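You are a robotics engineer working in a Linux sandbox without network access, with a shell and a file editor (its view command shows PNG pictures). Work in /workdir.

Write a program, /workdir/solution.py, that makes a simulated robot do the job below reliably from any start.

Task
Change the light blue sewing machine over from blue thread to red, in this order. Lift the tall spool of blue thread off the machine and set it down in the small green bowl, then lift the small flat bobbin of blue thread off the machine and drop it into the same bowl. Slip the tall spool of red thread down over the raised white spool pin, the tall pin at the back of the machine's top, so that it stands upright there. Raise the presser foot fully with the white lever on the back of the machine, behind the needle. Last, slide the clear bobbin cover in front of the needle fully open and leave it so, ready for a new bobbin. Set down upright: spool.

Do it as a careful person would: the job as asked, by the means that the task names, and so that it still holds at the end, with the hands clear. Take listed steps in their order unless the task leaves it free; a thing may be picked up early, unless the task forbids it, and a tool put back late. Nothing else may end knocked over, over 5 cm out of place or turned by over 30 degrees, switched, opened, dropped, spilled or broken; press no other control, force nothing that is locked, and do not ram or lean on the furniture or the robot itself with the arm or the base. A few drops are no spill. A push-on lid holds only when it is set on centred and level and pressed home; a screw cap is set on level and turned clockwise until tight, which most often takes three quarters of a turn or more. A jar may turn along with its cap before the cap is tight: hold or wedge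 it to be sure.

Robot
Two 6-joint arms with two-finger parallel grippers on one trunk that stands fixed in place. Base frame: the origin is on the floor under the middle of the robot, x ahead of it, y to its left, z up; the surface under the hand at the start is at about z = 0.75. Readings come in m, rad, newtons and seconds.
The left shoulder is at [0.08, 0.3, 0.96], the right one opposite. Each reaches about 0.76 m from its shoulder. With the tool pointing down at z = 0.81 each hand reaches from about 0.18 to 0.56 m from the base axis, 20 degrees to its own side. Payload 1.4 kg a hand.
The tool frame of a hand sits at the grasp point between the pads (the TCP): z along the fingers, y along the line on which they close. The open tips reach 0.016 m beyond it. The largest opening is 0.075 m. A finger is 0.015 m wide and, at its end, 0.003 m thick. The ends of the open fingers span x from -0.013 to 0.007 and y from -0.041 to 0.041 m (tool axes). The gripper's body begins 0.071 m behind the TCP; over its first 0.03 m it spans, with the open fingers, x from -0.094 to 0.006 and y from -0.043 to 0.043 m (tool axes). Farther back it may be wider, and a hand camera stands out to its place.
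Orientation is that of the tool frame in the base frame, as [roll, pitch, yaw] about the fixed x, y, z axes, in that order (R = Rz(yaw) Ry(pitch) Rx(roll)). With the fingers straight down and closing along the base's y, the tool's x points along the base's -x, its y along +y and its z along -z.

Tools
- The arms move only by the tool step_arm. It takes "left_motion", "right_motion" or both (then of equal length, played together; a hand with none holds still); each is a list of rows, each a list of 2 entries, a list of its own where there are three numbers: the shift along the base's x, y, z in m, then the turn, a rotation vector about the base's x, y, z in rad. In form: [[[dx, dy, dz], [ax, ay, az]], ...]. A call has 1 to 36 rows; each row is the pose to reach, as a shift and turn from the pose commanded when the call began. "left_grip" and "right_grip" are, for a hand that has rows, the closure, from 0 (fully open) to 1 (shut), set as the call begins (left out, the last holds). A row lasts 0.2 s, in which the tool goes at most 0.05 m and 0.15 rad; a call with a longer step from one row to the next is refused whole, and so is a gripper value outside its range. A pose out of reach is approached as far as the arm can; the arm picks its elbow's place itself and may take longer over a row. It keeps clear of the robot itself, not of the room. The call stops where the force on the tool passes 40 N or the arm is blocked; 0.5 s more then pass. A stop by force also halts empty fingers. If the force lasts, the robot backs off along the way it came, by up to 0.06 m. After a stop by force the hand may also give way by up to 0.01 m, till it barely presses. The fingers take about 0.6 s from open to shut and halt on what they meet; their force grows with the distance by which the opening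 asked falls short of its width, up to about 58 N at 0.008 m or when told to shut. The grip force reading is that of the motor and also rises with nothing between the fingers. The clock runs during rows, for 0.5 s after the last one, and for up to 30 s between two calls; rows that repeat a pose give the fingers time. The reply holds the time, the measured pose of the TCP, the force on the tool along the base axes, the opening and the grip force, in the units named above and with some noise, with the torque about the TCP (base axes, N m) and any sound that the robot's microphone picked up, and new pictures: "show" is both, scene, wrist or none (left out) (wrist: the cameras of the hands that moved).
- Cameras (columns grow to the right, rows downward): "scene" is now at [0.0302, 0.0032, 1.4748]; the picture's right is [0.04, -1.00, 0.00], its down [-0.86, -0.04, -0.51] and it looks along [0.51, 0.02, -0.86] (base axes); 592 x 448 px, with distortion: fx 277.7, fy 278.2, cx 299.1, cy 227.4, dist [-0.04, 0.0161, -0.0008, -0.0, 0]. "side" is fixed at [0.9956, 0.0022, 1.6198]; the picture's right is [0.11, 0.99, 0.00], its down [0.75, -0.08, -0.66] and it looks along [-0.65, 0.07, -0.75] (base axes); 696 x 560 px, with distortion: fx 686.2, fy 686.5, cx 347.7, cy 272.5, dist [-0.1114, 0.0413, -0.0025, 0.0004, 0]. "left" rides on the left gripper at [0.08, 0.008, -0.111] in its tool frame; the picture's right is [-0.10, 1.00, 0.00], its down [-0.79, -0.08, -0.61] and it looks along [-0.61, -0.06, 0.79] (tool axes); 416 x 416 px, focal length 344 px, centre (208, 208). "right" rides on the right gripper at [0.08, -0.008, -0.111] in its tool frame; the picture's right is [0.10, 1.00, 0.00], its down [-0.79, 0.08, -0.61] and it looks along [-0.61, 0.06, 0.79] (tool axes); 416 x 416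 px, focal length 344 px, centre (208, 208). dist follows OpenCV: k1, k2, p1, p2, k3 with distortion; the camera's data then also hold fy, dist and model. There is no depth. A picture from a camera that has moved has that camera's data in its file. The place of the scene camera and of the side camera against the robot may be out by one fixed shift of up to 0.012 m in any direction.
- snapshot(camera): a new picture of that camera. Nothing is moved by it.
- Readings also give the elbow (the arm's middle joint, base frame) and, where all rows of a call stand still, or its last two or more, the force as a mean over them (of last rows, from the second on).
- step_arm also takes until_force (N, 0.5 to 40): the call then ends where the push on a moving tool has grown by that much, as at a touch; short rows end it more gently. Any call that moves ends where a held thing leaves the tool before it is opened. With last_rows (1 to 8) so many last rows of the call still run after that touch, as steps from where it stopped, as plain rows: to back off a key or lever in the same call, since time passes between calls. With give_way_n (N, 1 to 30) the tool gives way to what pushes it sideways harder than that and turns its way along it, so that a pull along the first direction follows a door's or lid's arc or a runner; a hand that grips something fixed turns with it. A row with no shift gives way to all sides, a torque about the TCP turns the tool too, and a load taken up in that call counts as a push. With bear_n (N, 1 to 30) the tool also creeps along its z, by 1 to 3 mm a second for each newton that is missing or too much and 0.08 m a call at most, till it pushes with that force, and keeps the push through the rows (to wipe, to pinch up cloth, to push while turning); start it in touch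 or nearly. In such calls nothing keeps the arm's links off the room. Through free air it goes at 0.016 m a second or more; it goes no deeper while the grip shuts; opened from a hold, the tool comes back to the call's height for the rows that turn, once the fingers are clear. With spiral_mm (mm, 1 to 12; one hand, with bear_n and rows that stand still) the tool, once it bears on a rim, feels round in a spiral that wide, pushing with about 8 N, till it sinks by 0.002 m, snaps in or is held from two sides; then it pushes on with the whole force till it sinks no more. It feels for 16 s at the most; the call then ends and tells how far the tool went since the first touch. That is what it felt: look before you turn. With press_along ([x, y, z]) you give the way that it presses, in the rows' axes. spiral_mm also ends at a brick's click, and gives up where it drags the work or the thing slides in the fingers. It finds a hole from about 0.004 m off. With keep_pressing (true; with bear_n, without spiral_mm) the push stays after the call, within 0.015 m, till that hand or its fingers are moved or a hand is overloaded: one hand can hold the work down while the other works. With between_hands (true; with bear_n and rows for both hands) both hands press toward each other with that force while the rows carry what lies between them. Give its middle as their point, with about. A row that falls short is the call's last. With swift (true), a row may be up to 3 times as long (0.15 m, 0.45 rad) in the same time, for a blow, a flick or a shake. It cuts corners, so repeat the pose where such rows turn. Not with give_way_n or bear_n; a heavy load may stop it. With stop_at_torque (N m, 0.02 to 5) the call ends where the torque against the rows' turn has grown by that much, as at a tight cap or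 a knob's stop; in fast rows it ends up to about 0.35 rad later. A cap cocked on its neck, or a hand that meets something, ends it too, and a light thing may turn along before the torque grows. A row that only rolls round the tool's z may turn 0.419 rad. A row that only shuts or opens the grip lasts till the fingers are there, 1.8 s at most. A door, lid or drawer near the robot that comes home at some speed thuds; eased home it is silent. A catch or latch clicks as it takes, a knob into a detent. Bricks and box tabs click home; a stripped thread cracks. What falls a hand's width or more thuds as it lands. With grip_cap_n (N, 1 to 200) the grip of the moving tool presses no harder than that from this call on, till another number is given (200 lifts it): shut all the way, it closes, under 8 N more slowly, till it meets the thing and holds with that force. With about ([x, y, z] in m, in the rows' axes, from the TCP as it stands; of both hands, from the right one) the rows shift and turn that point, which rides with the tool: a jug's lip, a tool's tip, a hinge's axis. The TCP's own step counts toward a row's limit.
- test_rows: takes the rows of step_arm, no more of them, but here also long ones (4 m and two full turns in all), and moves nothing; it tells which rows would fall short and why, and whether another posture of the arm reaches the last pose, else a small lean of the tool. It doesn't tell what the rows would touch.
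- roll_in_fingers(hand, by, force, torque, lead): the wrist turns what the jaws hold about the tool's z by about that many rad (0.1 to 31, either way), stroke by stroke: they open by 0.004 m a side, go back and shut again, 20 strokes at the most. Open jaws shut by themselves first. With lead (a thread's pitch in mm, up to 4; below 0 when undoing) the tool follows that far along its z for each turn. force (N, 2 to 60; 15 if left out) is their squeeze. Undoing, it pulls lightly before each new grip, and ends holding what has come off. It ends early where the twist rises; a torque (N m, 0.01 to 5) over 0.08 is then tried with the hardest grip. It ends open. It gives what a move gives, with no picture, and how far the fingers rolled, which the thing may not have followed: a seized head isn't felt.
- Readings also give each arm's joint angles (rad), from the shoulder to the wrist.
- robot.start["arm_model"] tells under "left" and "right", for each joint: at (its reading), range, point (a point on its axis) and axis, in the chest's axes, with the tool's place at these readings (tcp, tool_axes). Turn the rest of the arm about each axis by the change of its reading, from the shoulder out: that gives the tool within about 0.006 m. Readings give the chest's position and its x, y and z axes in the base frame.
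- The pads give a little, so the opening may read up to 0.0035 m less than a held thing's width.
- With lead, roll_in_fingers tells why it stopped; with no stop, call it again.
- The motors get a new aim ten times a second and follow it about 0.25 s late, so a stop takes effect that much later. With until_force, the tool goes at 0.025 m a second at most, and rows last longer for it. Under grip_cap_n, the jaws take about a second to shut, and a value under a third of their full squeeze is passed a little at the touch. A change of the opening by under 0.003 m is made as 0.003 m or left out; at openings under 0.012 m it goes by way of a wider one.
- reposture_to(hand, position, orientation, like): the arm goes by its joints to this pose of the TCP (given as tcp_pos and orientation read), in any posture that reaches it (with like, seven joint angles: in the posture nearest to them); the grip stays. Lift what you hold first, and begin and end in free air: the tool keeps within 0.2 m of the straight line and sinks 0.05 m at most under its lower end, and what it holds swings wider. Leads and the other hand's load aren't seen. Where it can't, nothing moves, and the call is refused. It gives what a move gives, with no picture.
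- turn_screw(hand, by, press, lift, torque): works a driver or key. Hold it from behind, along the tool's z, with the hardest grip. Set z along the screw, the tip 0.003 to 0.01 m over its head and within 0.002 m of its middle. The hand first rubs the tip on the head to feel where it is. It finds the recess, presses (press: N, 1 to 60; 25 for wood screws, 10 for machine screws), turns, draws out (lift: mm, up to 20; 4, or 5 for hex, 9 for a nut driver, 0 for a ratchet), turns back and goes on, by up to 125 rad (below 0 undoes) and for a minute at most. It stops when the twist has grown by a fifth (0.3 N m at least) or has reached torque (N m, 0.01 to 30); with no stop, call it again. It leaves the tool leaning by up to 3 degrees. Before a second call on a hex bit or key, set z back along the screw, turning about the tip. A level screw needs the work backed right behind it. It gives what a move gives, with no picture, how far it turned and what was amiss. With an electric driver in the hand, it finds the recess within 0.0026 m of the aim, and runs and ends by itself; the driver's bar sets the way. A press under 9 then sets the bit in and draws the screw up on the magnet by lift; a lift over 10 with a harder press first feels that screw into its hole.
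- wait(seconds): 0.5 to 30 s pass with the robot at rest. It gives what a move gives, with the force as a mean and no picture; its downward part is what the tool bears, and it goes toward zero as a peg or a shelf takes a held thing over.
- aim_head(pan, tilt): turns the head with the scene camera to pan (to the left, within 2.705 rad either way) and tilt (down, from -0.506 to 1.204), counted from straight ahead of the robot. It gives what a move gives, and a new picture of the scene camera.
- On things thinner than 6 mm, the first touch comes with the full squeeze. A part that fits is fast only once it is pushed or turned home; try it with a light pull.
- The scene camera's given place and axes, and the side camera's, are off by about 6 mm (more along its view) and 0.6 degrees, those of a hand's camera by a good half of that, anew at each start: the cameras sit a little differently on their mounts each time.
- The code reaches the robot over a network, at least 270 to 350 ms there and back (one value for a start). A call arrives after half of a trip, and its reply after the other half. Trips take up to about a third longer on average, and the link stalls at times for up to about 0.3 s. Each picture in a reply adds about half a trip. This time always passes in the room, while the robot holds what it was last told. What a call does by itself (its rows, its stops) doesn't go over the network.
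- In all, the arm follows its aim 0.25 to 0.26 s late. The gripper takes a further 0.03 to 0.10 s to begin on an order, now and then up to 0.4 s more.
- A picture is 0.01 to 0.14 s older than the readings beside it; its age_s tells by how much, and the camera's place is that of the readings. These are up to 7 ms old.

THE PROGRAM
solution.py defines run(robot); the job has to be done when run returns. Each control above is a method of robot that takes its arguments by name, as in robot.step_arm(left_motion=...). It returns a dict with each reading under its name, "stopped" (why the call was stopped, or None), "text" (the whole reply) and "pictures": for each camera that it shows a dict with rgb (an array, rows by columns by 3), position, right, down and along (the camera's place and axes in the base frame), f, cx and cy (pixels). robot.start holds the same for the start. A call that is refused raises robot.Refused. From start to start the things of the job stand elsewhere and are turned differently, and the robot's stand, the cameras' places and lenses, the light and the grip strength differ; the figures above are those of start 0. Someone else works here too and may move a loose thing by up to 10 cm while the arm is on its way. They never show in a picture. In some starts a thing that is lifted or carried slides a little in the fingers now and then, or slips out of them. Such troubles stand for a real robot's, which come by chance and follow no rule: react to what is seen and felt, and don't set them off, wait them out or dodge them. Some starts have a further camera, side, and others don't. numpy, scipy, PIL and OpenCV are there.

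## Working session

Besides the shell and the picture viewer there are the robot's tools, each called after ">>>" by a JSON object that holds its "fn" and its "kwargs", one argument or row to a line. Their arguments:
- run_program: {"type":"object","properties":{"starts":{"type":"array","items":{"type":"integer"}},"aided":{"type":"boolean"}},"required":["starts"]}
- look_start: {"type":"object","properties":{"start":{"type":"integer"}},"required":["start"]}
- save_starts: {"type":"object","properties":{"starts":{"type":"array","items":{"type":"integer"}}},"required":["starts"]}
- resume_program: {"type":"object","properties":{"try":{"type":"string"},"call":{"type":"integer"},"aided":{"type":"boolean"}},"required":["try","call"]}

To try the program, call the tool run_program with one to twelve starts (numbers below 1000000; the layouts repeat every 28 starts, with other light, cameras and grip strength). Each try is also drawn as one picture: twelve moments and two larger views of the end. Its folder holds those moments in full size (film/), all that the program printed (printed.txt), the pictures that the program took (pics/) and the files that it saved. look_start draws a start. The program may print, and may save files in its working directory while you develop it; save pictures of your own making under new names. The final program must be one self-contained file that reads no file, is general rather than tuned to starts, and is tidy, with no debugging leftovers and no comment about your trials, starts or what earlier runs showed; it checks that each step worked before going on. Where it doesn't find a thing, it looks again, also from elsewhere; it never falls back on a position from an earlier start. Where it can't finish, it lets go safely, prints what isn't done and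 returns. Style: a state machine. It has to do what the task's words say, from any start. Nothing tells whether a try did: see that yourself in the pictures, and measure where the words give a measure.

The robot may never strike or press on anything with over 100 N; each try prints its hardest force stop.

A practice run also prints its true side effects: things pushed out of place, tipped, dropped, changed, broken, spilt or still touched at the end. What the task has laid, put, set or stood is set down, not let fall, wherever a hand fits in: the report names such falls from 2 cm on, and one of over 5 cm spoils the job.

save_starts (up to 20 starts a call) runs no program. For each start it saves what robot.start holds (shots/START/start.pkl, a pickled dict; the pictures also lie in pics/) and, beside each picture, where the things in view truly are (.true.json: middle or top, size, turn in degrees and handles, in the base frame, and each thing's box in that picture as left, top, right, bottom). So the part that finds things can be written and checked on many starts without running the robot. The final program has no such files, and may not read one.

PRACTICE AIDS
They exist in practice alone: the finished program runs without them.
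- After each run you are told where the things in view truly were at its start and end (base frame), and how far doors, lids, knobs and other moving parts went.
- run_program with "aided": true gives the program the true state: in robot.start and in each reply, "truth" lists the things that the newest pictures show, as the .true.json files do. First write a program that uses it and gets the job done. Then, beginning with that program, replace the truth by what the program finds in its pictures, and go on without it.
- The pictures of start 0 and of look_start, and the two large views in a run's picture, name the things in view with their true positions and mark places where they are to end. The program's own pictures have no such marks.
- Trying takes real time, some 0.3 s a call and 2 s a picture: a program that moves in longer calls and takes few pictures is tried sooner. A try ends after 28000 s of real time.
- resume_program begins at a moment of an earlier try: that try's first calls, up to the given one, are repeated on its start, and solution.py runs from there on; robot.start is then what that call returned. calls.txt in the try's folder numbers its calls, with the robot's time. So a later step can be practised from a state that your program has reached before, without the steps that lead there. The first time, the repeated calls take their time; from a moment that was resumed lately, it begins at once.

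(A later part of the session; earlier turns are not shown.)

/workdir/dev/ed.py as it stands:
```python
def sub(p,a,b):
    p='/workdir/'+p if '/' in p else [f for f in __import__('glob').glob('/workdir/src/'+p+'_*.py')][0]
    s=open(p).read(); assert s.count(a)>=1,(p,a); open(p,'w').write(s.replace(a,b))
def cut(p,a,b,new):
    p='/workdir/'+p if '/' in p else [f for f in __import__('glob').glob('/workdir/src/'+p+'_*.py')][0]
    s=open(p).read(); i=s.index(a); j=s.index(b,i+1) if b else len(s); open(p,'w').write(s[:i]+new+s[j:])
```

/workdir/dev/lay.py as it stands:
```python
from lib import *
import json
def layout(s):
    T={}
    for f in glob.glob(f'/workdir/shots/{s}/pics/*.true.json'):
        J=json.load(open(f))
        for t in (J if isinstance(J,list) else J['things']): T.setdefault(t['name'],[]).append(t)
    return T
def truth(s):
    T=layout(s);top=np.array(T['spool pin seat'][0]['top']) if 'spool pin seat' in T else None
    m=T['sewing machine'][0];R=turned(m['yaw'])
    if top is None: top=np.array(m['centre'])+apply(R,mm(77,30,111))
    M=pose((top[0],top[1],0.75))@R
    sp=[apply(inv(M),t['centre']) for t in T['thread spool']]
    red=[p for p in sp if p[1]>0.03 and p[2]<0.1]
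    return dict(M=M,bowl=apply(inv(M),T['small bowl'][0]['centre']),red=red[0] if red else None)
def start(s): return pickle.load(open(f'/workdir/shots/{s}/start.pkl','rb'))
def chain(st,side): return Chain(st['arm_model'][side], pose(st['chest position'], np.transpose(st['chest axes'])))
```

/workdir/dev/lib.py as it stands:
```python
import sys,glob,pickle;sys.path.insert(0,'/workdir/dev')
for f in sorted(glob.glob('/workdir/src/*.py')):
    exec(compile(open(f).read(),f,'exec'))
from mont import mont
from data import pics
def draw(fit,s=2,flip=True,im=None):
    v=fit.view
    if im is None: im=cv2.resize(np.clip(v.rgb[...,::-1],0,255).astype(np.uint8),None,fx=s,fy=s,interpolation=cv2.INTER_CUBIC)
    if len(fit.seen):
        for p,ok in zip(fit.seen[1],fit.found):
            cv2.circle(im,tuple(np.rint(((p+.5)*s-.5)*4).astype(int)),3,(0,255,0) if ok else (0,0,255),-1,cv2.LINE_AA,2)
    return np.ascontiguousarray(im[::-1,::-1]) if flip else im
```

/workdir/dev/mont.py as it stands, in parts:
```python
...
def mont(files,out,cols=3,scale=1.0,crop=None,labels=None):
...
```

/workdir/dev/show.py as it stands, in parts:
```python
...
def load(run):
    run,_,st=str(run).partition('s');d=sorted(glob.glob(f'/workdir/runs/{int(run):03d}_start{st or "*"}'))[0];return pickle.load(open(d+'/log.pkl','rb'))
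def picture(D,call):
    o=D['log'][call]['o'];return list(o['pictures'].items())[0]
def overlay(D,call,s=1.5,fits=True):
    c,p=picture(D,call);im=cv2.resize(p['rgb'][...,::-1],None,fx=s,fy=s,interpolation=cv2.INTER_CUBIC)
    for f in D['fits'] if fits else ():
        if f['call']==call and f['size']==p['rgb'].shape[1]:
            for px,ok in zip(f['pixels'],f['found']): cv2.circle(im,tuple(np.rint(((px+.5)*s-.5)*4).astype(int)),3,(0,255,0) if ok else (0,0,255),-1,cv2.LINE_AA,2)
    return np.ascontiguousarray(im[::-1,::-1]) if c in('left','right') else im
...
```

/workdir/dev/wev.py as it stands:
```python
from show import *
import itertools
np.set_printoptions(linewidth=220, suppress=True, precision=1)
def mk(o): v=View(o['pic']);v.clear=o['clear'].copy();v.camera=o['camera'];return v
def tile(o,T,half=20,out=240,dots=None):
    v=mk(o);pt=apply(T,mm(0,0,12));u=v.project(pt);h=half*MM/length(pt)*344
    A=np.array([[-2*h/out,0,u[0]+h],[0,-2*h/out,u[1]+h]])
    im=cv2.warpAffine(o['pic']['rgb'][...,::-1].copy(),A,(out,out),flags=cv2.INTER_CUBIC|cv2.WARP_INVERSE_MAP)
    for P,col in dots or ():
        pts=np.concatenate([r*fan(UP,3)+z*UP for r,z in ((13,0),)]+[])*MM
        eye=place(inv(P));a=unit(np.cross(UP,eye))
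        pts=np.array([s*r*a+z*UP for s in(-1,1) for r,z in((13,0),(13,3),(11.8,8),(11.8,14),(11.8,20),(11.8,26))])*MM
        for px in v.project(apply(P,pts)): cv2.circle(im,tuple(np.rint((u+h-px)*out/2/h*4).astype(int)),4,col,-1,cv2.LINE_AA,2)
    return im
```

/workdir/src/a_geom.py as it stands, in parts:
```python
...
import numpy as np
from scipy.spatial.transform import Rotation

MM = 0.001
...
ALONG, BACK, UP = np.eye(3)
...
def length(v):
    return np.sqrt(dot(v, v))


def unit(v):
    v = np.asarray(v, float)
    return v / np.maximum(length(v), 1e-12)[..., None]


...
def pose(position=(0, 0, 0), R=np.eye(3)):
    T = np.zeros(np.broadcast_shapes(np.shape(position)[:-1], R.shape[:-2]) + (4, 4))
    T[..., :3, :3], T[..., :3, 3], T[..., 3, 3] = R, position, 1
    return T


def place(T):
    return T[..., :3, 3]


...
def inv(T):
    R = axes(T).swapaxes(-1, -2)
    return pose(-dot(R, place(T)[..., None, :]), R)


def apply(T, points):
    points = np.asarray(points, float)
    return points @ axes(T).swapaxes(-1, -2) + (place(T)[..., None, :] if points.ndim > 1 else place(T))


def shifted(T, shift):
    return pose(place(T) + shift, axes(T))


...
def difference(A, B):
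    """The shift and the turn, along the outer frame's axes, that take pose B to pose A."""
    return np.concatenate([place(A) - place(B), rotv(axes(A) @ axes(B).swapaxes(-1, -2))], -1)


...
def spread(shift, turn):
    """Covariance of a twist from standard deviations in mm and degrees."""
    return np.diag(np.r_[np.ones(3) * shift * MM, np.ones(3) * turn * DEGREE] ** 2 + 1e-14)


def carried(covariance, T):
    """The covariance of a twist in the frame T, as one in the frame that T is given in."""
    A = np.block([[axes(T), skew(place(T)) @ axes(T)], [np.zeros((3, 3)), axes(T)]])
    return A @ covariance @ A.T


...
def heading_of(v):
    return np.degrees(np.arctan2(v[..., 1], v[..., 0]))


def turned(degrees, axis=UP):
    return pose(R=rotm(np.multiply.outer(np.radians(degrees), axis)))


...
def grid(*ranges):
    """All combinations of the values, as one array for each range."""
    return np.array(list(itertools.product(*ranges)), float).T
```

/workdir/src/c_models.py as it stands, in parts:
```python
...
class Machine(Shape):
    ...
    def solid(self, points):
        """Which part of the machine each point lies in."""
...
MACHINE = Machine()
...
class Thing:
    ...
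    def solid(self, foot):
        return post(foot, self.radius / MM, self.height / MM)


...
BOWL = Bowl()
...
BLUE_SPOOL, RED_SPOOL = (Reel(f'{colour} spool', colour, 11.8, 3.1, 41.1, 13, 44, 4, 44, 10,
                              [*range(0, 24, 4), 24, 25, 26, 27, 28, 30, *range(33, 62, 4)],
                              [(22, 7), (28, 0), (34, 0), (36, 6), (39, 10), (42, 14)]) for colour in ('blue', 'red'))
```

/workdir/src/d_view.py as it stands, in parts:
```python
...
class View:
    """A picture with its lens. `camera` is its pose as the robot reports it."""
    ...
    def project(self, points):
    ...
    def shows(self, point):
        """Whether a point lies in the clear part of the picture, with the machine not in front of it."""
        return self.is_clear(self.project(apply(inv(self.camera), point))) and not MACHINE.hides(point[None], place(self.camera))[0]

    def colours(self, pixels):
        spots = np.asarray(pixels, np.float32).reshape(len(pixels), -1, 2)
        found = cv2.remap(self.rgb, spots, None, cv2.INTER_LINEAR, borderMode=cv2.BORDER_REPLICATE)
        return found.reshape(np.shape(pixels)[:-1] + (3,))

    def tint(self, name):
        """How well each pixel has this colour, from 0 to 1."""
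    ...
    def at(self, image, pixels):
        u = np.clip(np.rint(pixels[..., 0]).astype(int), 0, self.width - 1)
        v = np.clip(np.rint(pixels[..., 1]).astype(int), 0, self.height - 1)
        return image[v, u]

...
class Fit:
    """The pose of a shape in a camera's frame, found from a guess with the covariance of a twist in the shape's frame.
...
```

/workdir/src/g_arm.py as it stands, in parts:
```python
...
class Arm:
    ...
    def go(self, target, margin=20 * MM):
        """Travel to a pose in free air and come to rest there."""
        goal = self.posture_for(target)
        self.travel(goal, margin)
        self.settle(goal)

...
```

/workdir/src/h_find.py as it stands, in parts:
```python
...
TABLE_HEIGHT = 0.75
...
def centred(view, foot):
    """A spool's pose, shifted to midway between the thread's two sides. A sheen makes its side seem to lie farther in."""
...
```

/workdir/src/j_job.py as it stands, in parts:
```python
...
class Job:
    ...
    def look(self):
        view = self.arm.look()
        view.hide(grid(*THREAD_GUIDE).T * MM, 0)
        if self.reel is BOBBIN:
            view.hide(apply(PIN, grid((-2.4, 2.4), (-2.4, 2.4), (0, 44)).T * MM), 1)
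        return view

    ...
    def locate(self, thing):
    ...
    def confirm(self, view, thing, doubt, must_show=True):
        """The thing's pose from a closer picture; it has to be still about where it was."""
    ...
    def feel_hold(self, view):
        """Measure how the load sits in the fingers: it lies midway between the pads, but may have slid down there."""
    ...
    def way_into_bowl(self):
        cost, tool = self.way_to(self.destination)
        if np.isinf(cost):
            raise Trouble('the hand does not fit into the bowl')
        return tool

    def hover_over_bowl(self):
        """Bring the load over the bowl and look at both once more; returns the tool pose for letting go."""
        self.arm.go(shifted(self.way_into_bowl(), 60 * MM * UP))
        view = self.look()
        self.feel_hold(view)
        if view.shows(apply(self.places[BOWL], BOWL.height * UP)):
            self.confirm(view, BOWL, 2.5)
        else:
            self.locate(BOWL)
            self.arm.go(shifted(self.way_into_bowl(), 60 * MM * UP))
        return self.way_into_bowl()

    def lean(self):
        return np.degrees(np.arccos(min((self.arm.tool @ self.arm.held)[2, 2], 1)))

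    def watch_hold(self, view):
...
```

```bash
cd /workdir/dev && python - <<'E'
from ed import *
sub('a','from scipy.spatial.transform import Rotation','from scipy.ndimage import gaussian_filter1d\nfrom scipy.spatial.transform import Rotation')
E
cat > /tmp/t.py <<'E'
from wev import *
S=pickle.load(open('/tmp/watch4.pkl','rb'))
doubt = carried(spread(3, [0.5, 0.7, 0.1]), pose(RED_SPOOL.middle))
wide = carried(spread(3, [4, 4, 0.1]), pose(RED_SPOOL.middle))
X=np.arange(-18,18.01,0.1)
def peak(g,lo,hi):
    k=np.flatnonzero((X>lo)&(X<hi));i=k[g[k].argmax()];return X[i],g[i]
E=[]
for r,G in itertools.groupby(S,lambda s:s['run']):
    rows=[]
    for s in G:
        v=mk(s['other']);g=inv(v.camera)@s['foot']
        f=Fit(v,RED_SPOOL.shape,g,doubt if s['run']>'033' else wide)
        T=v.camera@f.pose;C=centred(v,T);a=unit(np.cross(UP,place(inv(f.pose))))
        c=place(inv(T)@C)@a*1e3
        px=v.project(apply(inv(v.camera)@C,(X[None,:,None]*a+np.array([1,1.5,2])[:,None,None]*UP)*MM))
        fl=v.colours(px).mean(0);gr=length(np.gradient(cv2.GaussianBlur(fl,(1,0),1,None,3),axis=0))*10
        (l,gl),(rr,g2)=peak(gr,-14.3,-12),peak(gr,12,14.3)
        rows.append((c,(l+rr)/2 if min(gl,g2)>22 and 25.5<rr-l<26.8 else np.nan))
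    rows=np.array(rows);E+=list(rows)
    if np.abs(rows[:,0]).max()>.35: print(r,'shift',rows[:,0],'flange rest',rows[:,1])
E=np.array(E);k=np.isfinite(E[:,1]);print(k.sum(),'before %.2f after %.2f'%(np.sqrt(np.mean(E[k].sum(1)**2)),np.sqrt(np.mean(E[k,1]**2))))
E
python < /tmp/t.py; grep -v "^ " ../runs/035_start108/out.txt | head -40; grep -n "recognise bowl\|hold" ../runs/035_start108/out.txt | head -20
```

```text
032s55 shift [0.2 0.2 0.4 0.1] flange rest [-0.2 -0.5 -0.2  0.1]
032s83 shift [ 0.   0.7  0.3 -0. ] flange rest [-0.  -0.5  0.1 -0.1]
033s116 shift [-0.1 -0.1 -0.4] flange rest [ 0.6  0.3 -0.2]
034s100 shift [-0.3 -0.8 -0.5  0.7] flange rest [nan nan nan nan]
034s105 shift [ 0.5  0.5 -0.2 -0.6] flange rest [-0.2 -0.  -0.2  nan]
034s172 shift [-0.3 -0.3 -0.5 -0.6] flange rest [0.1 0.  0.2 0.9]
034s228 shift [ 0.1  0.2 -0.5 -0.5] flange rest [0.2 0.4 0.2 0.1]
035s109 shift [-0.3  1.4  1.6  1.7] flange rest [ 0.1  0.  -0.1 -0.1]
144 before 0.40 after 0.32
== SURVEY #0 t=2
Done: find the sewing machine.
== FIND #28 t=72
== GRASP #36 t=88
== CARRY #48 t=121
== STAND_IN_BOWL #49 t=123
STAND_IN_BOWL: the hand does not fit into the bowl
== RECOVER #52 t=137
== CARRY #55 t=147
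== STAND_IN_BOWL #56 t=149
STAND_IN_BOWL: the hand does not fit into the bowl
== RECOVER #59 t=160
== CARRY #62 t=171
== STAND_IN_BOWL #63 t=173
STAND_IN_BOWL: the hand does not fit into the bowl
== RECOVER #66 t=182
== CARRY #69 t=192
== STAND_IN_BOWL #70 t=195
STAND_IN_BOWL: the hand does not fit into the bowl
== RECOVER #73 t=205
== CARRY #76 t=216
== STAND_IN_BOWL #77 t=219
STAND_IN_BOWL: the hand does not fit into the bowl
== RECOVER #80 t=229
== CARRY #83 t=239
== STAND_IN_BOWL #84 t=242
STAND_IN_BOWL: the hand does not fit into the bowl
== RECOVER #87 t=254
== CARRY #90 t=265
== STAND_IN_BOWL #91 t=268
STAND_IN_BOWL: the hand does not fit into the bowl
== RECOVER #94 t=280
== CARRY #97 t=291
== STAND_IN_BOWL #98 t=295
STAND_IN_BOWL: the hand does not fit into the bowl
DEV STOP
15:    recognise bowl 98 0.88 [-311.5   18.2    1.2] guess [-309.1   19.     0. ] 
35:    hold 74 0.83 [-1.  -1.9  0.1  0.  -0.1 -0.4]
38:    hold 53 0.61 [-0.9 -1.4  0.  -0.1 -0.1 -0.4]
39:    recognise bowl 66 0.92 [-310.3   20.    -0.5] guess [-311.5   18.2    1.2] 
43:    recognise bowl 92 0.81 [-311.    17.7    0.8] guess [-310.3   20.    -0.5] 
46:    hold 61 0.71 [-1.1 -1.5  0.  -0.2 -0.1 -0.4]
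49:    hold 47 0.54 [-1.  -1.4 -0.  -0.  -0.1 -0.4]
50:    recognise bowl 61 0.86 [-310.    17.7   -0.7] guess [-311.    17.7    0.8] 
54:    recognise bowl 98 0.83 [-311.4   17.     0.6] guess [-310.    17.7   -0.7] 
57:    hold 67 0.77 [-1.  -1.5  0.  -0.2 -0.1 -0.4]
60:    hold 54 0.64 [-0.9 -1.4 -0.  -0.1 -0.1 -0.4]
61:    recognise bowl 64 0.89 [-310.1   17.6   -0.8] guess [-311.4   17.     0.6] 
65:    recognise bowl 99 0.85 [-311.5   17.3    1.2] guess [-310.1   17.6   -0.8] 
68:    hold 61 0.73 [-1.1 -1.5 -0.  -0.1 -0.1 -0.4]
71:    hold 51 0.61 [-0.9 -1.4 -0.1 -0.  -0.1 -0.4]
72:    recognise bowl 72 1.00 [-310.    20.4   -0.7] guess [-311.5   17.3    1.2] 
76:    recognise bowl 93 0.80 [-311.9   17.5    1.2] guess [-310.    20.4   -0.7] 
79:    hold 64 0.75 [-1.2 -1.5 -0.1 -0.1 -0.1 -0.4]
82:    hold 52 0.62 [-1.2 -1.4 -0.1 -0.  -0.1 -0.4]
83:    recognise bowl 64 0.91 [-310.5   19.8   -0.5] guess [-311.9   17.5    1.2] 
```

```bash
cd /workdir/dev && cat fake.py; sed -n 10,42p ../runs/035_start108/out.txt | cut -c1-200; cat ../src/f_room.py; sed -n 75,160p ../src/e_chain.py
```

```text
from lay import *
import time
np.set_printoptions(linewidth=200, suppress=True, precision=1)
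class FakeRobot:
    Refused=KeyError
    def __init__(s,st): s.start=st
def fake_job(s,j4=(0,0)):
    st=start(s);T=truth(s);job=Job(FakeRobot(st));job.base=inv(T['M']);job.room=Room(job.base)
    for a,b,o in ((*job.arms,j4[0]),(*job.arms[::-1],j4[1])):
        a.move_in(job.room,job.base,b);a.calibration.errors[3]=np.radians(o);a.q=a.parked
    job.note(BLUE_SPOOL,PIN);job.note(BOBBIN,WINDER);job.note(BOWL,pose(T['bowl']*[1,1,0]));job.note(RED_SPOOL,pose(T['red']*[1,1,0]))
    job.to_do.pop(0)
    return job
def hp(tool): return 'h%.0f p%.0f'%(heading_of(-tool[:3,0]*.5+tool[:3,2]),-np.degrees(np.arcsin(tool[2,2])))
def plan(job):
    t=time.time();reel=job.reel;foot=job.places[reel]
    takes=[ways(arm,reel,alike(reel,foot),reel.grips) for arm in job.arms]
    take=np.array([w.cost for w in takes])+reel.insecurity
    cost=job.costs(job.destination,take);direct=cost.min();tag='direct'
    if cost.min()>7:
        stand,onward=job.detours();via=take+stand+onward[:,None,None]
        if via.min()<direct: tag='via%d'%via.min((1,2)).argmin()
        cost=np.minimum(cost,via.min(0))
    side,grip=np.unravel_index(cost.argmin(),cost.shape)
    return '%s %s %.1f(%.1f) %s g%d %.0fs'%('LR'[side],tag,cost.min(),direct,hp(takes[side].tool[grip]),grip%(5 if reel is BOBBIN else 6),time.time()-t)
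if __name__=='__main__':
  for s in map(int,sys.argv[1].split(',')):
    for j4 in map(float,sys.argv[2].split(',')):
        job=fake_job(s,(j4,j4));out=[plan(job)]
        job.note(BLUE_SPOOL,shifted(job.places[BOWL],BOWL_FLOOR*UP));job.to_do.pop(0);out.append(plan(job))
        del job.room.solids[BOBBIN.name];job.to_do.pop(0);out.append(plan(job))
        print(s,j4,' | '.join(out),flush=True)
  #28 l look 361 0.90 ok moved [-0.9  0.3 -0.3 -0.1  0.  -0.2] at [-222.3  120.   201. ] h-44 p42
  offsets left [-0.   0.1  0.3  1.   0.1  2.2]
Done: find the sewing machine.
== FIND #28 t=72
  #33 l look 114 0.85 ok moved [ 0.3  0.5 -0.2  0.1 -0.1 -0. ] at [-377.7   93.   137.7] h-42 p68
    recognise bowl 98 0.88 [-311.5   18.2    1.2] guess [-309.1   19.     0. ] 
  #36 l look 91 0.78 ok moved [-0.3  0.  -1.2  0.1  0.1 -0.1] at [-103.    50.9  317.7] h-23 p47
    recognise blue spool 38 0.66 [ -0.2  -0.  235.6] guess [ -0.7   0.1 236. ] 
== GRASP #36 t=88
  #39 gap 44.0
  #40 l look 76 0.76 ok moved [ 0.3  0.1 -0.1  0.2  0.  -0. ] at [-40.2  23.1 305.6] h-30 p25
    recognise blue spool 70 0.81 [  4.4  -2.2 235.8] guess [ -0.7   0.1 236. ] 
  #41 glide miss [ 0.6  0.8  3.  -0.1 -0.5 -0.1] q3 1.00
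  #42 l look 79 0.80 ok moved [ 0.2  0.2  0.3  0.2  0.  -0. ] at [ -2.3   3.  283.2] h-30 p25
    recognise blue spool 90 0.78 [  0.9  -1.1 235.8] guess [  4.4  -2.2 235.8] 
  #43 glide miss [-0.6 -0.2 -3.4 -0.1  0.4  0.2] q3 1.04
  #44 l look 95 0.81 ok moved [ 0.4 -0.2 -0.6  0.   0.   0. ] at [ -6.7   2.7 275.8] h-30 p25
    recognise blue spool 94 0.85 [ -0.2  -0.2 236.2] guess [  0.9  -1.1 235.8] 
  #45 glide miss [ 0.2 -1.7 -0.2 -0.   0.  -0.2] q3 1.04
  #46 l look 86 0.80 ok moved [ 0.   0.1 -0.1  0.   0.  -0. ] at [ -7.4   2.4 279.7] h-30 p25
    recognise blue spool 91 0.85 [ -0.7   0.1 235.9] guess [ -0.2  -0.2 236.2] 
  #47 gap 23.8
  #48 glide miss [-0.2  0.1  3.2 -0.1 -0.5 -0. ] q3 0.68
== CARRY #48 t=121
  #49 l look 0 0.00 BAD moved [0. 0. 0. 0. 0. 0.] at [ -8.3   2.6 343.5] h-30 p24
    hold 74 0.83 [-1.  -1.9  0.1  0.  -0.1 -0.4]
== STAND_IN_BOWL #49 t=123
  #52 l look 82 0.85 ok moved [ 0.6  1.  -0.8  0.2 -0.3  0. ] at [-312.3   26.4  111.7] h-90 p25
    hold 53 0.61 [-0.9 -1.4  0.  -0.1 -0.1 -0.4]
    recognise bowl 66 0.92 [-310.3   20.    -0.5] guess [-311.5   18.2    1.2] 
STAND_IN_BOWL: the hand does not fit into the bowl
== RECOVER #52 t=137
  #55 l look 193 0.80 ok moved [-0.7 -0.3 -0.2 -0.  -0.1 -0.1] at [-374.9   83.9  159.2] h-42 p58
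# ---------------------------------------------------------------- keeping clear

def box(x, y, z):
    """The distance function of a box, given by its spans in mm."""
    low, high = np.transpose([x, y, z]) * MM

    def distance(points):
        out = np.abs(points - (low + high) / 2) - (high - low) / 2
        return length(np.maximum(out, 0)) + np.minimum(out.max(-1), 0)
    return distance


def post(foot, radius, height):
    """The distance function of a cylinder that stands on the pose `foot`; sizes in mm."""
    def distance(points):
        p = apply(inv(foot), points)
        out = np.stack([length(p[..., :2]) - radius * MM, np.abs(p[..., 2] - height * MM / 2) - height * MM / 2], -1)
        return length(np.maximum(out, 0)) + np.minimum(out.max(-1), 0)
    return distance


def dish(foot):
    """The distance function of the bowl's wall."""
    def distance(points):
        p = apply(inv(foot), points)
        p = np.stack([length(p[..., :2]), p[..., 2]], -1)[..., None, :]
        a, way = BOWL_WALL[:-1] * MM, np.diff(BOWL_WALL, axis=0) * MM
        return length(p - a - np.clip(dot(p - a, way) / dot(way, way), 0, 1)[..., None] * way).min(-1) - 2 * MM
    return distance


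class Room:
    """What the arms keep clear of, by name, in the machine's frame."""

    FAR = 100 * MM

    def __init__(self, base):
        plate = box((-150, 165), (-420, 420), (800, 865))
        mast = box((-100, 0), (-50, 50), (800, 1600))
        self.solids = {
            'table': lambda points: points[..., 2],
            'clutter': lambda points: points[..., 2] - 40 * MM,
            'plate': lambda points: plate(apply(inv(base), points)),
            'mast': lambda points: mast(apply(inv(base), points)),
            'top': box((-198, 59), (-79, 19), (162, 236)),
            'head': box((-198, -110), (-71, 19), (126, 170)),
            'pillar': box((-30, 59), (-79, 19), (0, 170)),
            'bed': box((-214, 60), (-80, 20), (0, 67)),
            'foot': box((-208, 60), (-88, 23), (0, 41)),
            'needle': box((-163, -135), (-42, 0), (67, 126)),
            'stitch dial': box((-103, -52), (-95, -79), (172, 223)),
            'tension dial': box((-140, -126), (-85, -79), (190, 218)),
            'reverse lever': box((-7, 17), (-97, -79), (90, 112)),
            'handwheel': box((59, 84), (-62, 2), (158, 222)),
            'plugs': box((59, 100), (-65, 0), (0, 110)),
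            'thread guide': box(*THREAD_GUIDE),
            'lever': box((-159, -139), (19, 62), (120, 172)),
            'pin': post(PIN, 2.85, 45),
            'pin cap': post(pose(PIN_TIP - 4 * MM * UP), 6, 9),
            'spindle': post(WINDER, 3, 17),
            'knob': post(KNOB, 7.5, 14),
        }

    def clearances(self, centres, radii, ignore=()):
        """For each solid, its least distance from each set of balls; beyond `FAR` it is only a lower bound."""
        centres = np.asfortranarray(centres)
        low, high = centres.reshape(-1, *centres.shape[-2:]).min(0), centres.reshape(-1, *centres.shape[-2:]).max(0)
        least = []
        for solid in (solid for name, solid in self.solids.items() if name not in ignore):
            near = solid((low + high) / 2) - length(high - low) / 2 - radii < self.FAR
            least.append((solid(centres[..., near, :]) - radii[near]).min(-1, initial=self.FAR))
        return np.stack(least, -1)


def finger_points():
    """Points on a finger, with y counted outward from its pad."""
    sections = np.array([(-71, -70, 24), (-45, -47, 19), (-15, -28, 6), (1, -17.3, 4.5), (15.2, -4.6, 3)])
    points = []
    for z in (15.2, 12, 8, 4, 0, -4, -8, -12, -16, -20, -25, -32, -43, -57, -71):
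        top, thickness = (np.interp(z, sections[:, 0], column) for column in sections.T[1:])
        points += [(x, y, z) for x in np.linspace(top, 6.5, 3) for y in (0, thickness)]
    return np.array(points)


def hand_balls(gaps, camera):
    """Centres in the tool frame, and radii, of balls that fill a hand, opened by each of the gaps, and its camera."""
    fingers = [on_finger(finger_points(), side, gap) * MM for side in (-1, 1) for gap in gaps]
    body = grid((-82, -56, -31, -6), (-33, -11, 11, 33), (-86,)).T * MM
    motor = grid((-44,), (0,), (-120, -145, -170)).T * MM
    cube = apply(camera, grid((-12.5, 12.5), (-12.5, 12.5), (-25, 0)).T * MM)
    stalk = np.linspace(mm(-10, 0, -130), cube.mean(0), 5)
    parts = [(np.concatenate(fingers), 0), (body, 15), (motor, 36), (cube, 0), (stalk, 12.5)]
    return np.concatenate([p for p, _ in parts]), np.concatenate([np.full(len(p), r * MM) for p, r in parts])


def hand_hulls(gap, camera):
    """The corners, in the tool frame, of convex pieces that make up a hand; the camera's arm comes last."""
    hulls = [grid((-94, 7), (-75, 75), (-100, -68)).T * MM]
    for side in (-1, 1):
        finger = on_finger(np.r_[finger_points(), FINGER_OUTLINE], side, gap)
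        hulls += [finger[(finger[:, 2] > low) & (finger[:, 2] < high)] * MM for low, high in ((-21, 16), (-47, -14), (-72, -39))]
    return hulls + [np.r_[apply(camera, grid((-15, 15), (-15, 15), (-27, 2)).T * MM), grid((0,), (-8, 8), (-120, -140)).T * MM]]


def arm_balls(joints):
    """Centres and radii of balls along the forearm and the wrist."""
    shares = np.linspace(0, 1, 6)[:, None]
    forearm = joints[..., 2:3, :] * (1 - shares) + joints[..., 3:4, :] * shares
    return np.concatenate([forearm, joints[..., 4:5, :]], -2), np.full(7, 45 * MM)


    PRIOR = np.diag(np.r_[np.radians([.6, .6, .6, 4.5, 2, 2.5]), mm(9, 9, 9), np.radians([.6, .6, 1]),
                          mm(2, 2, 2), np.radians([.4, .4, .4])] ** 2)
    BEND_WEIGHTS, BEND_DAMPING = np.array([1, 1, 1, 0.43, 0.43, 0.43]), 1.45e-4
    LEFT_OVER, REACH, NOISE = spread(1.0, 0.2), 0.5, spread(0.2, 0.06)

    def __init__(self, chain, base):
        self.chain, self.base = chain, base
        self.errors = np.zeros(18)
        self.postures, self.seen, self.noise = np.zeros((0, 6)), np.zeros((0, 4, 4)), np.zeros((0, 6, 6))
        self.slopes, self.precision, self.weights = np.zeros((0, 18)), np.zeros((0, 0)), np.zeros((0, 6))

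    def deflection(self, q, errors=None):
        """By how much the links stand off the motors: the offsets, and a bend that makes up for their shift at rest."""
        offsets = (self.errors if errors is None else errors)[..., :6]
        moved = place(self.chain.forward(self.chain.rest + offsets)[0]) - place(self.chain.tool)
        J = self.chain.jacobian(q)[1] * self.BEND_WEIGHTS
        bend = np.linalg.solve(J @ J.swapaxes(-1, -2) + self.BEND_DAMPING * np.eye(6), J[..., :3])
        return offsets - dot(bend, moved[..., None, :])

    def _root(self, errors):
        return twist_pose(errors[..., 6:12]) @ self.base

    def _rigid(self, q, errors):
        return self._root(errors) @ self.chain.forward(q + self.deflection(q, errors))[0] @ twist_pose(errors[..., 12:])

    def _slopes(self, q):
        nudged = self._rigid(q[..., None, :], self.errors + 1e-5 * np.eye(18))
        return pose_twist(inv(self._rigid(q, self.errors))[..., None, :, :] @ nudged).swapaxes(-1, -2) / 1e-5

    def _likeness(self, q):
        return np.exp(-0.5 * (length(q[..., None, :] - self.postures) / self.REACH) ** 2)

    def _left_over(self, q):
        return twist_pose(self._likeness(q) @ self.weights @ self.LEFT_OVER)

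    def tool(self, q):
        return self._rigid(q, self.errors) @ self._left_over(q)

    def joints(self, q):
        return apply(self._root(self.errors), self.chain.forward(q + self.deflection(q))[1])

    def solve(self, target, q):
        """The readings at which the tool is truly at the target poses, and whether it gets there."""
        from_root, elbow = inv(self._root(self.errors)), np.eye(6)[2]
        links = q + self.deflection(q)
        for _ in range(2):
            goal = from_root @ target @ inv(twist_pose(self.errors[12:]) @ self._left_over(q))
            links, reached = self.chain.solve(goal, links, limited=False)
            q = np.maximum(links, self.chain.elbow_up + 0.8)
            for _ in range(6):
                deflection = self.deflection(q)
                miss, slope = links - q - deflection, (self.deflection(q + 1e-3 * elbow) - deflection) / 1e-3
                q = q + miss - slope * np.clip(miss[..., 2:3] / np.maximum(1 + slope[..., 2:3], 0.15), -0.3, 0.3)
                q = np.maximum(q, self.chain.elbow_up)
        return q, reached & (length(miss) < 1e-3) & (self.slack(q) > 0)

    def slack(self, q):
        """How far the postures keep from the joints' ends and from the arm's farthest reach, in rad."""
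        bent = [q[..., 2] + more + self.deflection(q + more * np.eye(6)[2])[..., 2] for more in (0, -0.1)]
        return np.minimum(self.chain.slack(q), np.minimum(bent[0] - self.chain.straight_elbow - 0.22, 10 * (bent[0] - bent[1])))

    def doubt(self, q):
        """Covariance of the tool's pose, as a twist in its own frame."""
        J = self._slopes(q)
        shared = J @ self.PRIOR @ self.slopes.T + np.kron(self._likeness(q), self.LEFT_OVER)
        return J @ self.PRIOR @ J.T + self.LEFT_OVER + self.NOISE - shared @ self.precision @ shared.T

    def learn(self, q, tool, covariance):
        self.postures, self.seen = np.r_[self.postures, [q]], np.r_[self.seen, [tool]]
        self.noise = np.r_[self.noise, [covariance + self.NOISE]]
        count = len(self.postures)
        noise = np.einsum('ij,iab->iajb', np.eye(count), self.noise).reshape(6 * count, -1)
        unexplained = noise + np.kron(self._likeness(self.postures), self.LEFT_OVER)
        for _ in range(4 if count < 6 else 1):
            self.slopes = self._slopes(self.postures).reshape(-1, 18)
            misses = pose_twist(inv(self._rigid(self.postures, self.errors)) @ self.seen).ravel()
            self.precision = np.linalg.inv(self.slopes @ self.PRIOR @ self.slopes.T + unexplained)
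            weights = self.precision @ (misses + self.slopes @ self.errors)
            self.errors, self.weights = self.PRIOR @ self.slopes.T @ weights, weights.reshape(-1, 6)
```

```bash
cd /workdir/dev && python - <<'E'
from ed import *
cut('j','    def hover_over_bowl(self):','    def lean(self):','''    def hover_over_bowl(self):
        """Bring the load over the bowl and look at both once more; returns the tool pose for letting go."""
        tool = self.way_into_bowl()
        self.arm.go(shifted(tool, 60 * MM * UP))
        view = self.look()
        self.feel_hold(view)
        if view.shows(apply(self.places[BOWL], BOWL.height * UP)):
            from_bowl = inv(self.places[BOWL]) @ tool
            return self.confirm(view, BOWL, 2.5) @ from_bowl
        self.locate(BOWL)
        tool = self.way_into_bowl()
        self.arm.go(shifted(tool, 60 * MM * UP))
        return tool

''')
E
head -32 ../runs/035_start113/out.txt | cut -c1-170; cat > /tmp/t.py <<'E'
from show import *
np.set_printoptions(linewidth=200,suppress=True,precision=1)
D=load('35s113')
c=[i for i,e in enumerate(D['log']) if e['name']=='snapshot'];print(c)
for f in D['fits']:
    if f['call'] in c[:2]:
        cam=View(picture(D,f['call'])[1]).camera;T=cam@f['pose'];G=cam@f['guess']
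        print(f['call'],f['count'],'%.2f'%f['share'],place(T)*1e3,'%.0f'%heading_of(T[:3,0]),'guess',place(G)*1e3,'%.0f'%heading_of(G[:3,0]))
best=max([f for f in D['fits'] if f['call']==c[0]],key=lambda f:f['count']*f['share']);D['fits']=[best]
v=View(picture(D,c[0])[1])
t=cv2.resize(np.uint8(v.tint('light blue')*255),None,fx=1.4,fy=1.4)
mont([overlay(D,c[0],1.4),np.dstack([t]*3)],'/tmp/m.png',2,1)
E
python < /tmp/t.py
```

```text
== SURVEY #0 t=1
  #6 r look 83 0.42 BAD moved [0. 0. 0. 0. 0. 0.] at [184.8  63.6 313.7] h-164 p63
  #9 r look 62 0.34 BAD moved [0. 0. 0. 0. 0. 0.] at [188.6 -84.1 250.7] h168 p52
  #12 r look 81 0.39 BAD moved [0. 0. 0. 0. 0. 0.] at [134.1 108.2 299.9] h-153 p61
  #15 r look 103 0.33 BAD moved [0. 0. 0. 0. 0. 0.] at [115.1 125.5 167. ] h-144 p36
  #18 r look 103 0.52 BAD moved [0. 0. 0. 0. 0. 0.] at [194.  -31.6 280.2] h176 p58
  #21 r look 117 0.40 BAD moved [0. 0. 0. 0. 0. 0.] at [145.6 116.3 236.2] h-149 p49
  offsets right [0. 0. 0. 0. 0. 0.]
SURVEY: the right camera does not make out the machine
== RECOVER #21 t=53
== SURVEY #21 t=53
  #26 r look 286 0.92 ok moved [ 0.6 -3.6  2.3 -2.4 -1.7  2. ] at [-291.3 -159.9  295.9] h27 p63
  #29 r look 349 0.86 ok moved [-0.5  1.2  0.4 -0.1  0.4 -0. ] at [-191.1 -227.7  236.9] h60 p52
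  #32 r look 222 0.88 ok moved [ 0.6  0.3 -0.1 -0.   0.1  0.2] at [-266.1  -84.   299.5] h11 p68
  #35 r look 341 0.85 ok moved [ 0.5 -0.3  0.6 -0.3 -0.   0.1] at [-204.7 -182.3  192.9] h47 p43
  offsets right [ 0.1 -0.1 -0.1 -0.3  1.8 -2.5]
  #39 l look 265 0.95 ok moved [-3.1 -3.2  2.1 -0.3 -0.2 -0.1] at [-264.9  132.7  296.9] h-39 p63
  #42 l look 300 0.78 ok moved [ 2.   1.9  0.3 -0.2  0.3 -0.1] at [-152.   185.8  238.4] h-66 p52
  #45 l look 209 0.74 ok moved [ 1.1  1.2 -0.8  0.2 -0.   0.1] at [-267.9   66.4  275.7] h-25 p62
  #48 l look 343 0.90 ok moved [-0.1  0.3 -0.3 -0.1  0.  -0. ] at [-204.3  122.2  190.8] h-48 p43
  offsets left [-0.1  0.1 -0.1  0.1 -0.7  0. ]
Done: find the sewing machine.
== FIND #48 t=120
  #53 r look 181 0.92 ok moved [-1.4 -0.2  0.3  0.1 -0.   0.1] at [-398.9 -179.3  167. ] h25 p63
    recognise bowl 101 0.86 [-352.9 -102.3   -0.1] guess [-350.8 -104.5    0. ] 
  #56 r look 55 0.80 ok moved [-0.7  0.4 -1.7 -0.   0.1  0. ] at [-84.9 -50.9 323.9] h19 p45
    recognise blue spool 61 0.98 [ -1.2  -0.3 236. ] guess [ -0.7   0.1 236. ] 
== GRASP #56 t=134
  #59 gap 44.1
  #60 r look 59 0.66 ok moved [ 0.1 -0.1 -0.6 -0.   0.1 -0. ] at [-36.8 -26.  309.6] h29 p25
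    recognise blue spool 87 0.98 [ -0.3   1.3 235.6] guess [ -0.7   0.1 236. ] 
  #61 glide miss [ 2.5 -1.9  6.9  0.5 -0.7 -0.6] q3 1.03
[3, 23, 50, 108]
3 56 0.36 [553.2 -33.9 751.7] 1 guess [540. -40. 750.] 0
3 72 0.59 [512.3 -93.3 750.2] -180 guess [ 500. -100.  750.] 180
3 79 0.59 [508.9 -93.  752.3] -179 guess [ 480. -100.  750.] -165
3 38 0.34 [553.9 -35.7 750.9] 6 guess [540. -40. 750.] 15
3 58 0.37 [552.5 -34.7 753.9] 1 guess [540. -40. 750.] -15
3 43 0.40 [499.2 -98.7 756.3] 175 guess [ 460. -100.  750.] 165
3 23 0.16 [521.7 -98.8 749.7] -151 guess [ 520. -100.  750.] -150
3 34 0.26 [507.9 -46.2 745.6] 19 guess [520. -20. 750.] 30
23 50 0.17 [624.1  12.4 749.6] 24 guess [580.   0. 750.] 30
23 80 0.26 [ 515.5 -113.   754.2] -176 guess [ 520. -120.  750.] -165
23 8 0.04 [557.7  46.5 745.4] 54 guess [560.  20. 750.] 60
23 54 0.15 [522.  -96.9 752.2] -157 guess [ 520. -100.  750.] -150
23 18 0.07 [566.3 -27.  752.9] 47 guess [560. -20. 750.] 45
23 23 0.13 [547.4 -57.1 760.5] 72 guess [560. -20. 750.] 75
23 16 0.08 [562.5 -82.8 749.3] -115 guess [ 560. -120.  750.] -120
23 236 0.87 [650.9 -35.1 753. ] 0 guess [640. -20. 750.] 0
```

View /tmp/m.png

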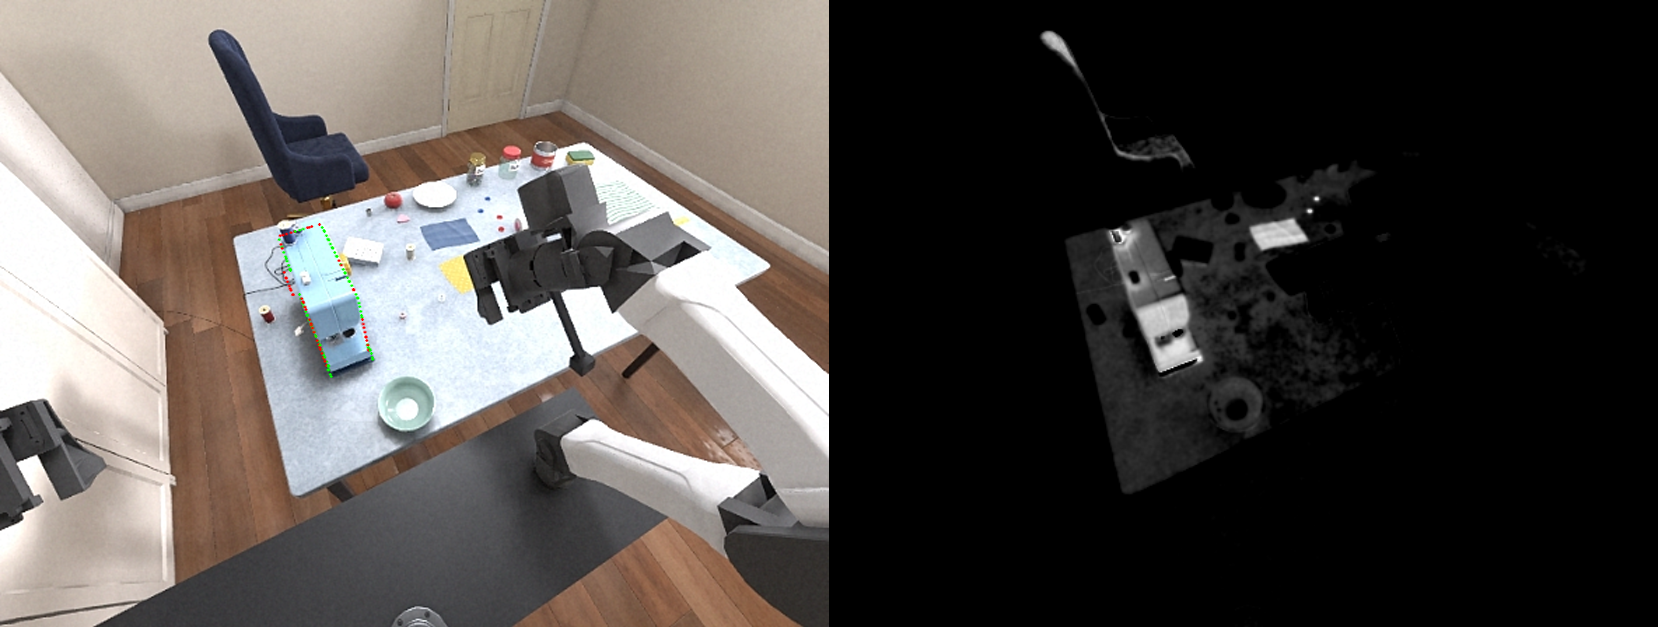

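```bash
cd /workdir/dev && cat data.py lay.py | head -60; cat > /tmp/t.py <<'E'
from show import *
from lay import start,truth
S=[];seen=set()
for d in sorted(glob.glob('/workdir/runs/02[2-8]_*')+glob.glob('/workdir/runs/03[2-7]_*'))[::-1]:
    n=d.split('start')[1]
    if n in seen or not os.path.exists(d+'/log.pkl'): continue
    D=pickle.load(open(d+'/log.pkl','rb'))
    c=[i for i,e in enumerate(D['log']) if e['name']=='snapshot']
    if not c or D.get('base') is None: continue
    seen.add(n);S.append(('r'+n,picture(D,c[0])[1],inv(D['base'])))
    if 'side' in D['log'][0]['o']['pictures'] and len(S)%4==0: S.append(('rs'+n,D['log'][0]['o']['pictures']['side'],inv(D['base'])))
for d in sorted(glob.glob('/workdir/shots/*')):
    n=int(os.path.basename(d));S.append(('s%d'%n,start(n)['pictures']['scene'],truth(n)['M']))
print(len(S));pickle.dump(S,open('/tmp/scene.pkl','wb'))
E
python < /tmp/t.py
```

```text
import pickle,numpy as np,cv2
def pics(run):
    L=pickle.load(open(f'/workdir/runs/{run}/log.pkl','rb'));out=[]
    for e in L:
        for c,p in e['o'].get('pictures',{}).items(): out.append(dict(cam=c,p=p,o=e['o'],tag=e.get('tag','')))
    return out
def up(p): return np.ascontiguousarray(p['rgb'][::-1,::-1,::-1])
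from lib import *
import json
def layout(s):
    T={}
    for f in glob.glob(f'/workdir/shots/{s}/pics/*.true.json'):
        J=json.load(open(f))
        for t in (J if isinstance(J,list) else J['things']): T.setdefault(t['name'],[]).append(t)
    return T
def truth(s):
    T=layout(s);top=np.array(T['spool pin seat'][0]['top']) if 'spool pin seat' in T else None
    m=T['sewing machine'][0];R=turned(m['yaw'])
    if top is None: top=np.array(m['centre'])+apply(R,mm(77,30,111))
    M=pose((top[0],top[1],0.75))@R
    sp=[apply(inv(M),t['centre']) for t in T['thread spool']]
    red=[p for p in sp if p[1]>0.03 and p[2]<0.1]
    return dict(M=M,bowl=apply(inv(M),T['small bowl'][0]['centre']),red=red[0] if red else None)
def start(s): return pickle.load(open(f'/workdir/shots/{s}/start.pkl','rb'))
def chain(st,side): return Chain(st['arm_model'][side], pose(st['chest position'], np.transpose(st['chest axes'])))
195
```

```bash
cd /workdir/dev && cat > /tmp/t.py <<'E'
from show import *
import time
np.set_printoptions(linewidth=200,suppress=True,precision=0)
S=pickle.load(open('/tmp/scene.pkl','rb'))
inside = grid(range(-205, 60, 26), (-72, -30, 12), (55, 140, 175, 230)).T * MM
inside = inside[MACHINE.solid(inside) == MACHINE.IN_BODY]
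x, y, yaw = grid(np.arange(0.3, 0.95, 0.02), np.arange(-0.6, 0.7, 0.02), range(0, 360, 15))
guesses = pose(np.c_[x, y, np.full(len(x), TABLE_HEIGHT)]) @ turned(yaw)
corners=grid((-200,58),(-79,19),(30,236)).T*MM
res={}
for n,p,M in S:
    view=View(p);tint=view.tint('light blue')*view.clear;y0=heading_of(M[:3,0])
    k=np.abs((yaw-y0+180)%360-180)<8;g=guesses[k]
    px=view.project(apply(inv(view.camera)@g,inside))
    val=view.at(tint,px)
    hull=view.project(apply(inv(view.camera)@g,corners));mid=hull.mean(1,keepdims=True)
    ring=view.at(tint,mid+(hull-mid)*1.25)
    for name,sc in (('old',val.mean(1)),('sqrt',np.sqrt(val).mean(1)),('clip',np.minimum(val/0.4,1).mean(1)),('ring',val.mean(1)-ring.mean(1)),('sq-ring',np.sqrt(val).mean(1)-np.sqrt(ring).mean(1)),
                    ('clipring',np.minimum(val/0.4,1).mean(1)-0.5*np.minimum(ring/0.4,1).mean(1)),('log',np.log(val+0.05).mean(1)),('q',np.quantile(val,0.2,axis=1))):
        res.setdefault(name,[]).append(length((place(g[sc.argmax()])-place(M))[:2])*1e3)
for k,v in res.items():
    v=np.array(v);print(k,np.quantile(v,[.5,.9,.97,1]),(v>35).sum(),[S[i][0] for i in np.argsort(-v)[:4]])
E
time python < /tmp/t.py
```

```text
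old [ 14.  95. 124. 300.] 41 ['s228', 's480', 's256', 's312']
sqrt [ 12.  92. 141. 289.] 32 ['s144', 's88', 's228', 's312']
clip [ 12.  92. 124. 256.] 32 ['s312', 's228', 's60', 'r60']
ring [ 20.  70.  92. 109.] 74 ['rs93', 's256', 's200', 's284']
sq-ring [ 24.  72.  92. 813.] 69 ['s60', 's536', 's200', 's256']
clipring [ 13.  64.  92. 247.] 36 ['s60', 's564', 's144', 's284']
log [ 12.  92. 126. 289.] 29 ['s144', 's60', 's228', 's312']
q [  20.  190. 1067. 1067.] 46 ['s116', 's172', 's284', 's200']
real	0m16.268s
user	0m15.872s
sys	0m0.417s
```

```bash
cd /workdir/dev && cat > /tmp/t.py <<'E'
from show import *
import time
from multiprocessing import Pool
np.set_printoptions(linewidth=200,suppress=True,precision=0)
S=[s for s in pickle.load(open('/tmp/scene.pkl','rb')) if s[0][0]=='r']
inside = grid(range(-205, 60, 26), (-72, -30, 12), (55, 140, 175, 230)).T * MM
inside = inside[MACHINE.solid(inside) == MACHINE.IN_BODY]
x, y, yaw = grid(np.arange(0.3, 0.95, 0.02), np.arange(-0.6, 0.7, 0.02), range(0, 360, 15))
guesses = pose(np.c_[x, y, np.full(len(x), TABLE_HEIGHT)]) @ turned(yaw)
t=time.time();R=[]
for n,p,M in S:
    view=View(p);tint=np.sqrt(view.tint('light blue'))*view.clear
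    scores = np.concatenate([view.at(tint, view.project(apply(inv(view.camera) @ some, inside))).mean(1) for some in np.array_split(guesses, 20)])
    rows=[]
    for k in range(24):
        b=scores.argmax();scores[(np.hypot(x-x[b],y-y[b])<0.035)&(yaw==yaw[b])]=0
        f=Fit(view, MACHINE, inv(view.camera) @ guesses[b], spread([15, 12, 7], [0.6, 0.6, 5]))
        e=difference(view.camera@f.pose,M);rows.append((f.count,f.share,length(e[:3])<0.03 and length(e[3:])<0.1))
        if f.share>0.75 and f.count>60: break
    rows=np.array(rows);R.append(rows);ok=rows[:,2]>0
    if len(rows)>6 or not ok[-1]: print(n,len(rows),'right',[('%d %.2f'%tuple(r[:2])) for r in rows[ok]][:3],'best wrong','%.2f'%rows[~ok,1].max(initial=0),flush=True)
print(len(R),time.time()-t,'max wrong',sorted(np.round([r[r[:,2]==0,1].max(initial=0) for r in R],2))[-6:])
E
time python < /tmp/t.py
```

```text
r113 24 right ['99 0.70', '101 0.73', '101 0.71'] best wrong 0.61
r228 24 right ['69 0.73', '42 0.42', '47 0.46'] best wrong 0.46
r83 1 right [] best wrong 0.77
r55 1 right [] best wrong 0.78
r75 1 right [] best wrong 0.76
r73 1 right [] best wrong 0.83
r47 1 right [] best wrong 0.79
r19 1 right [] best wrong 0.81
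r14 14 right ['126 0.74', '124 0.74', '128 0.75'] best wrong 0.64
r12 24 right ['98 0.68', '100 0.69', '98 0.67'] best wrong 0.66
r1 19 right ['76 0.71', '73 0.70', '73 0.69'] best wrong 0.59
95 109.70010590553284 max wrong [np.float64(0.76), np.float64(0.77), np.float64(0.78), np.float64(0.79), np.float64(0.81), np.float64(0.83)]
real	1m50.387s
user	1m48.680s
sys	0m1.772s
```

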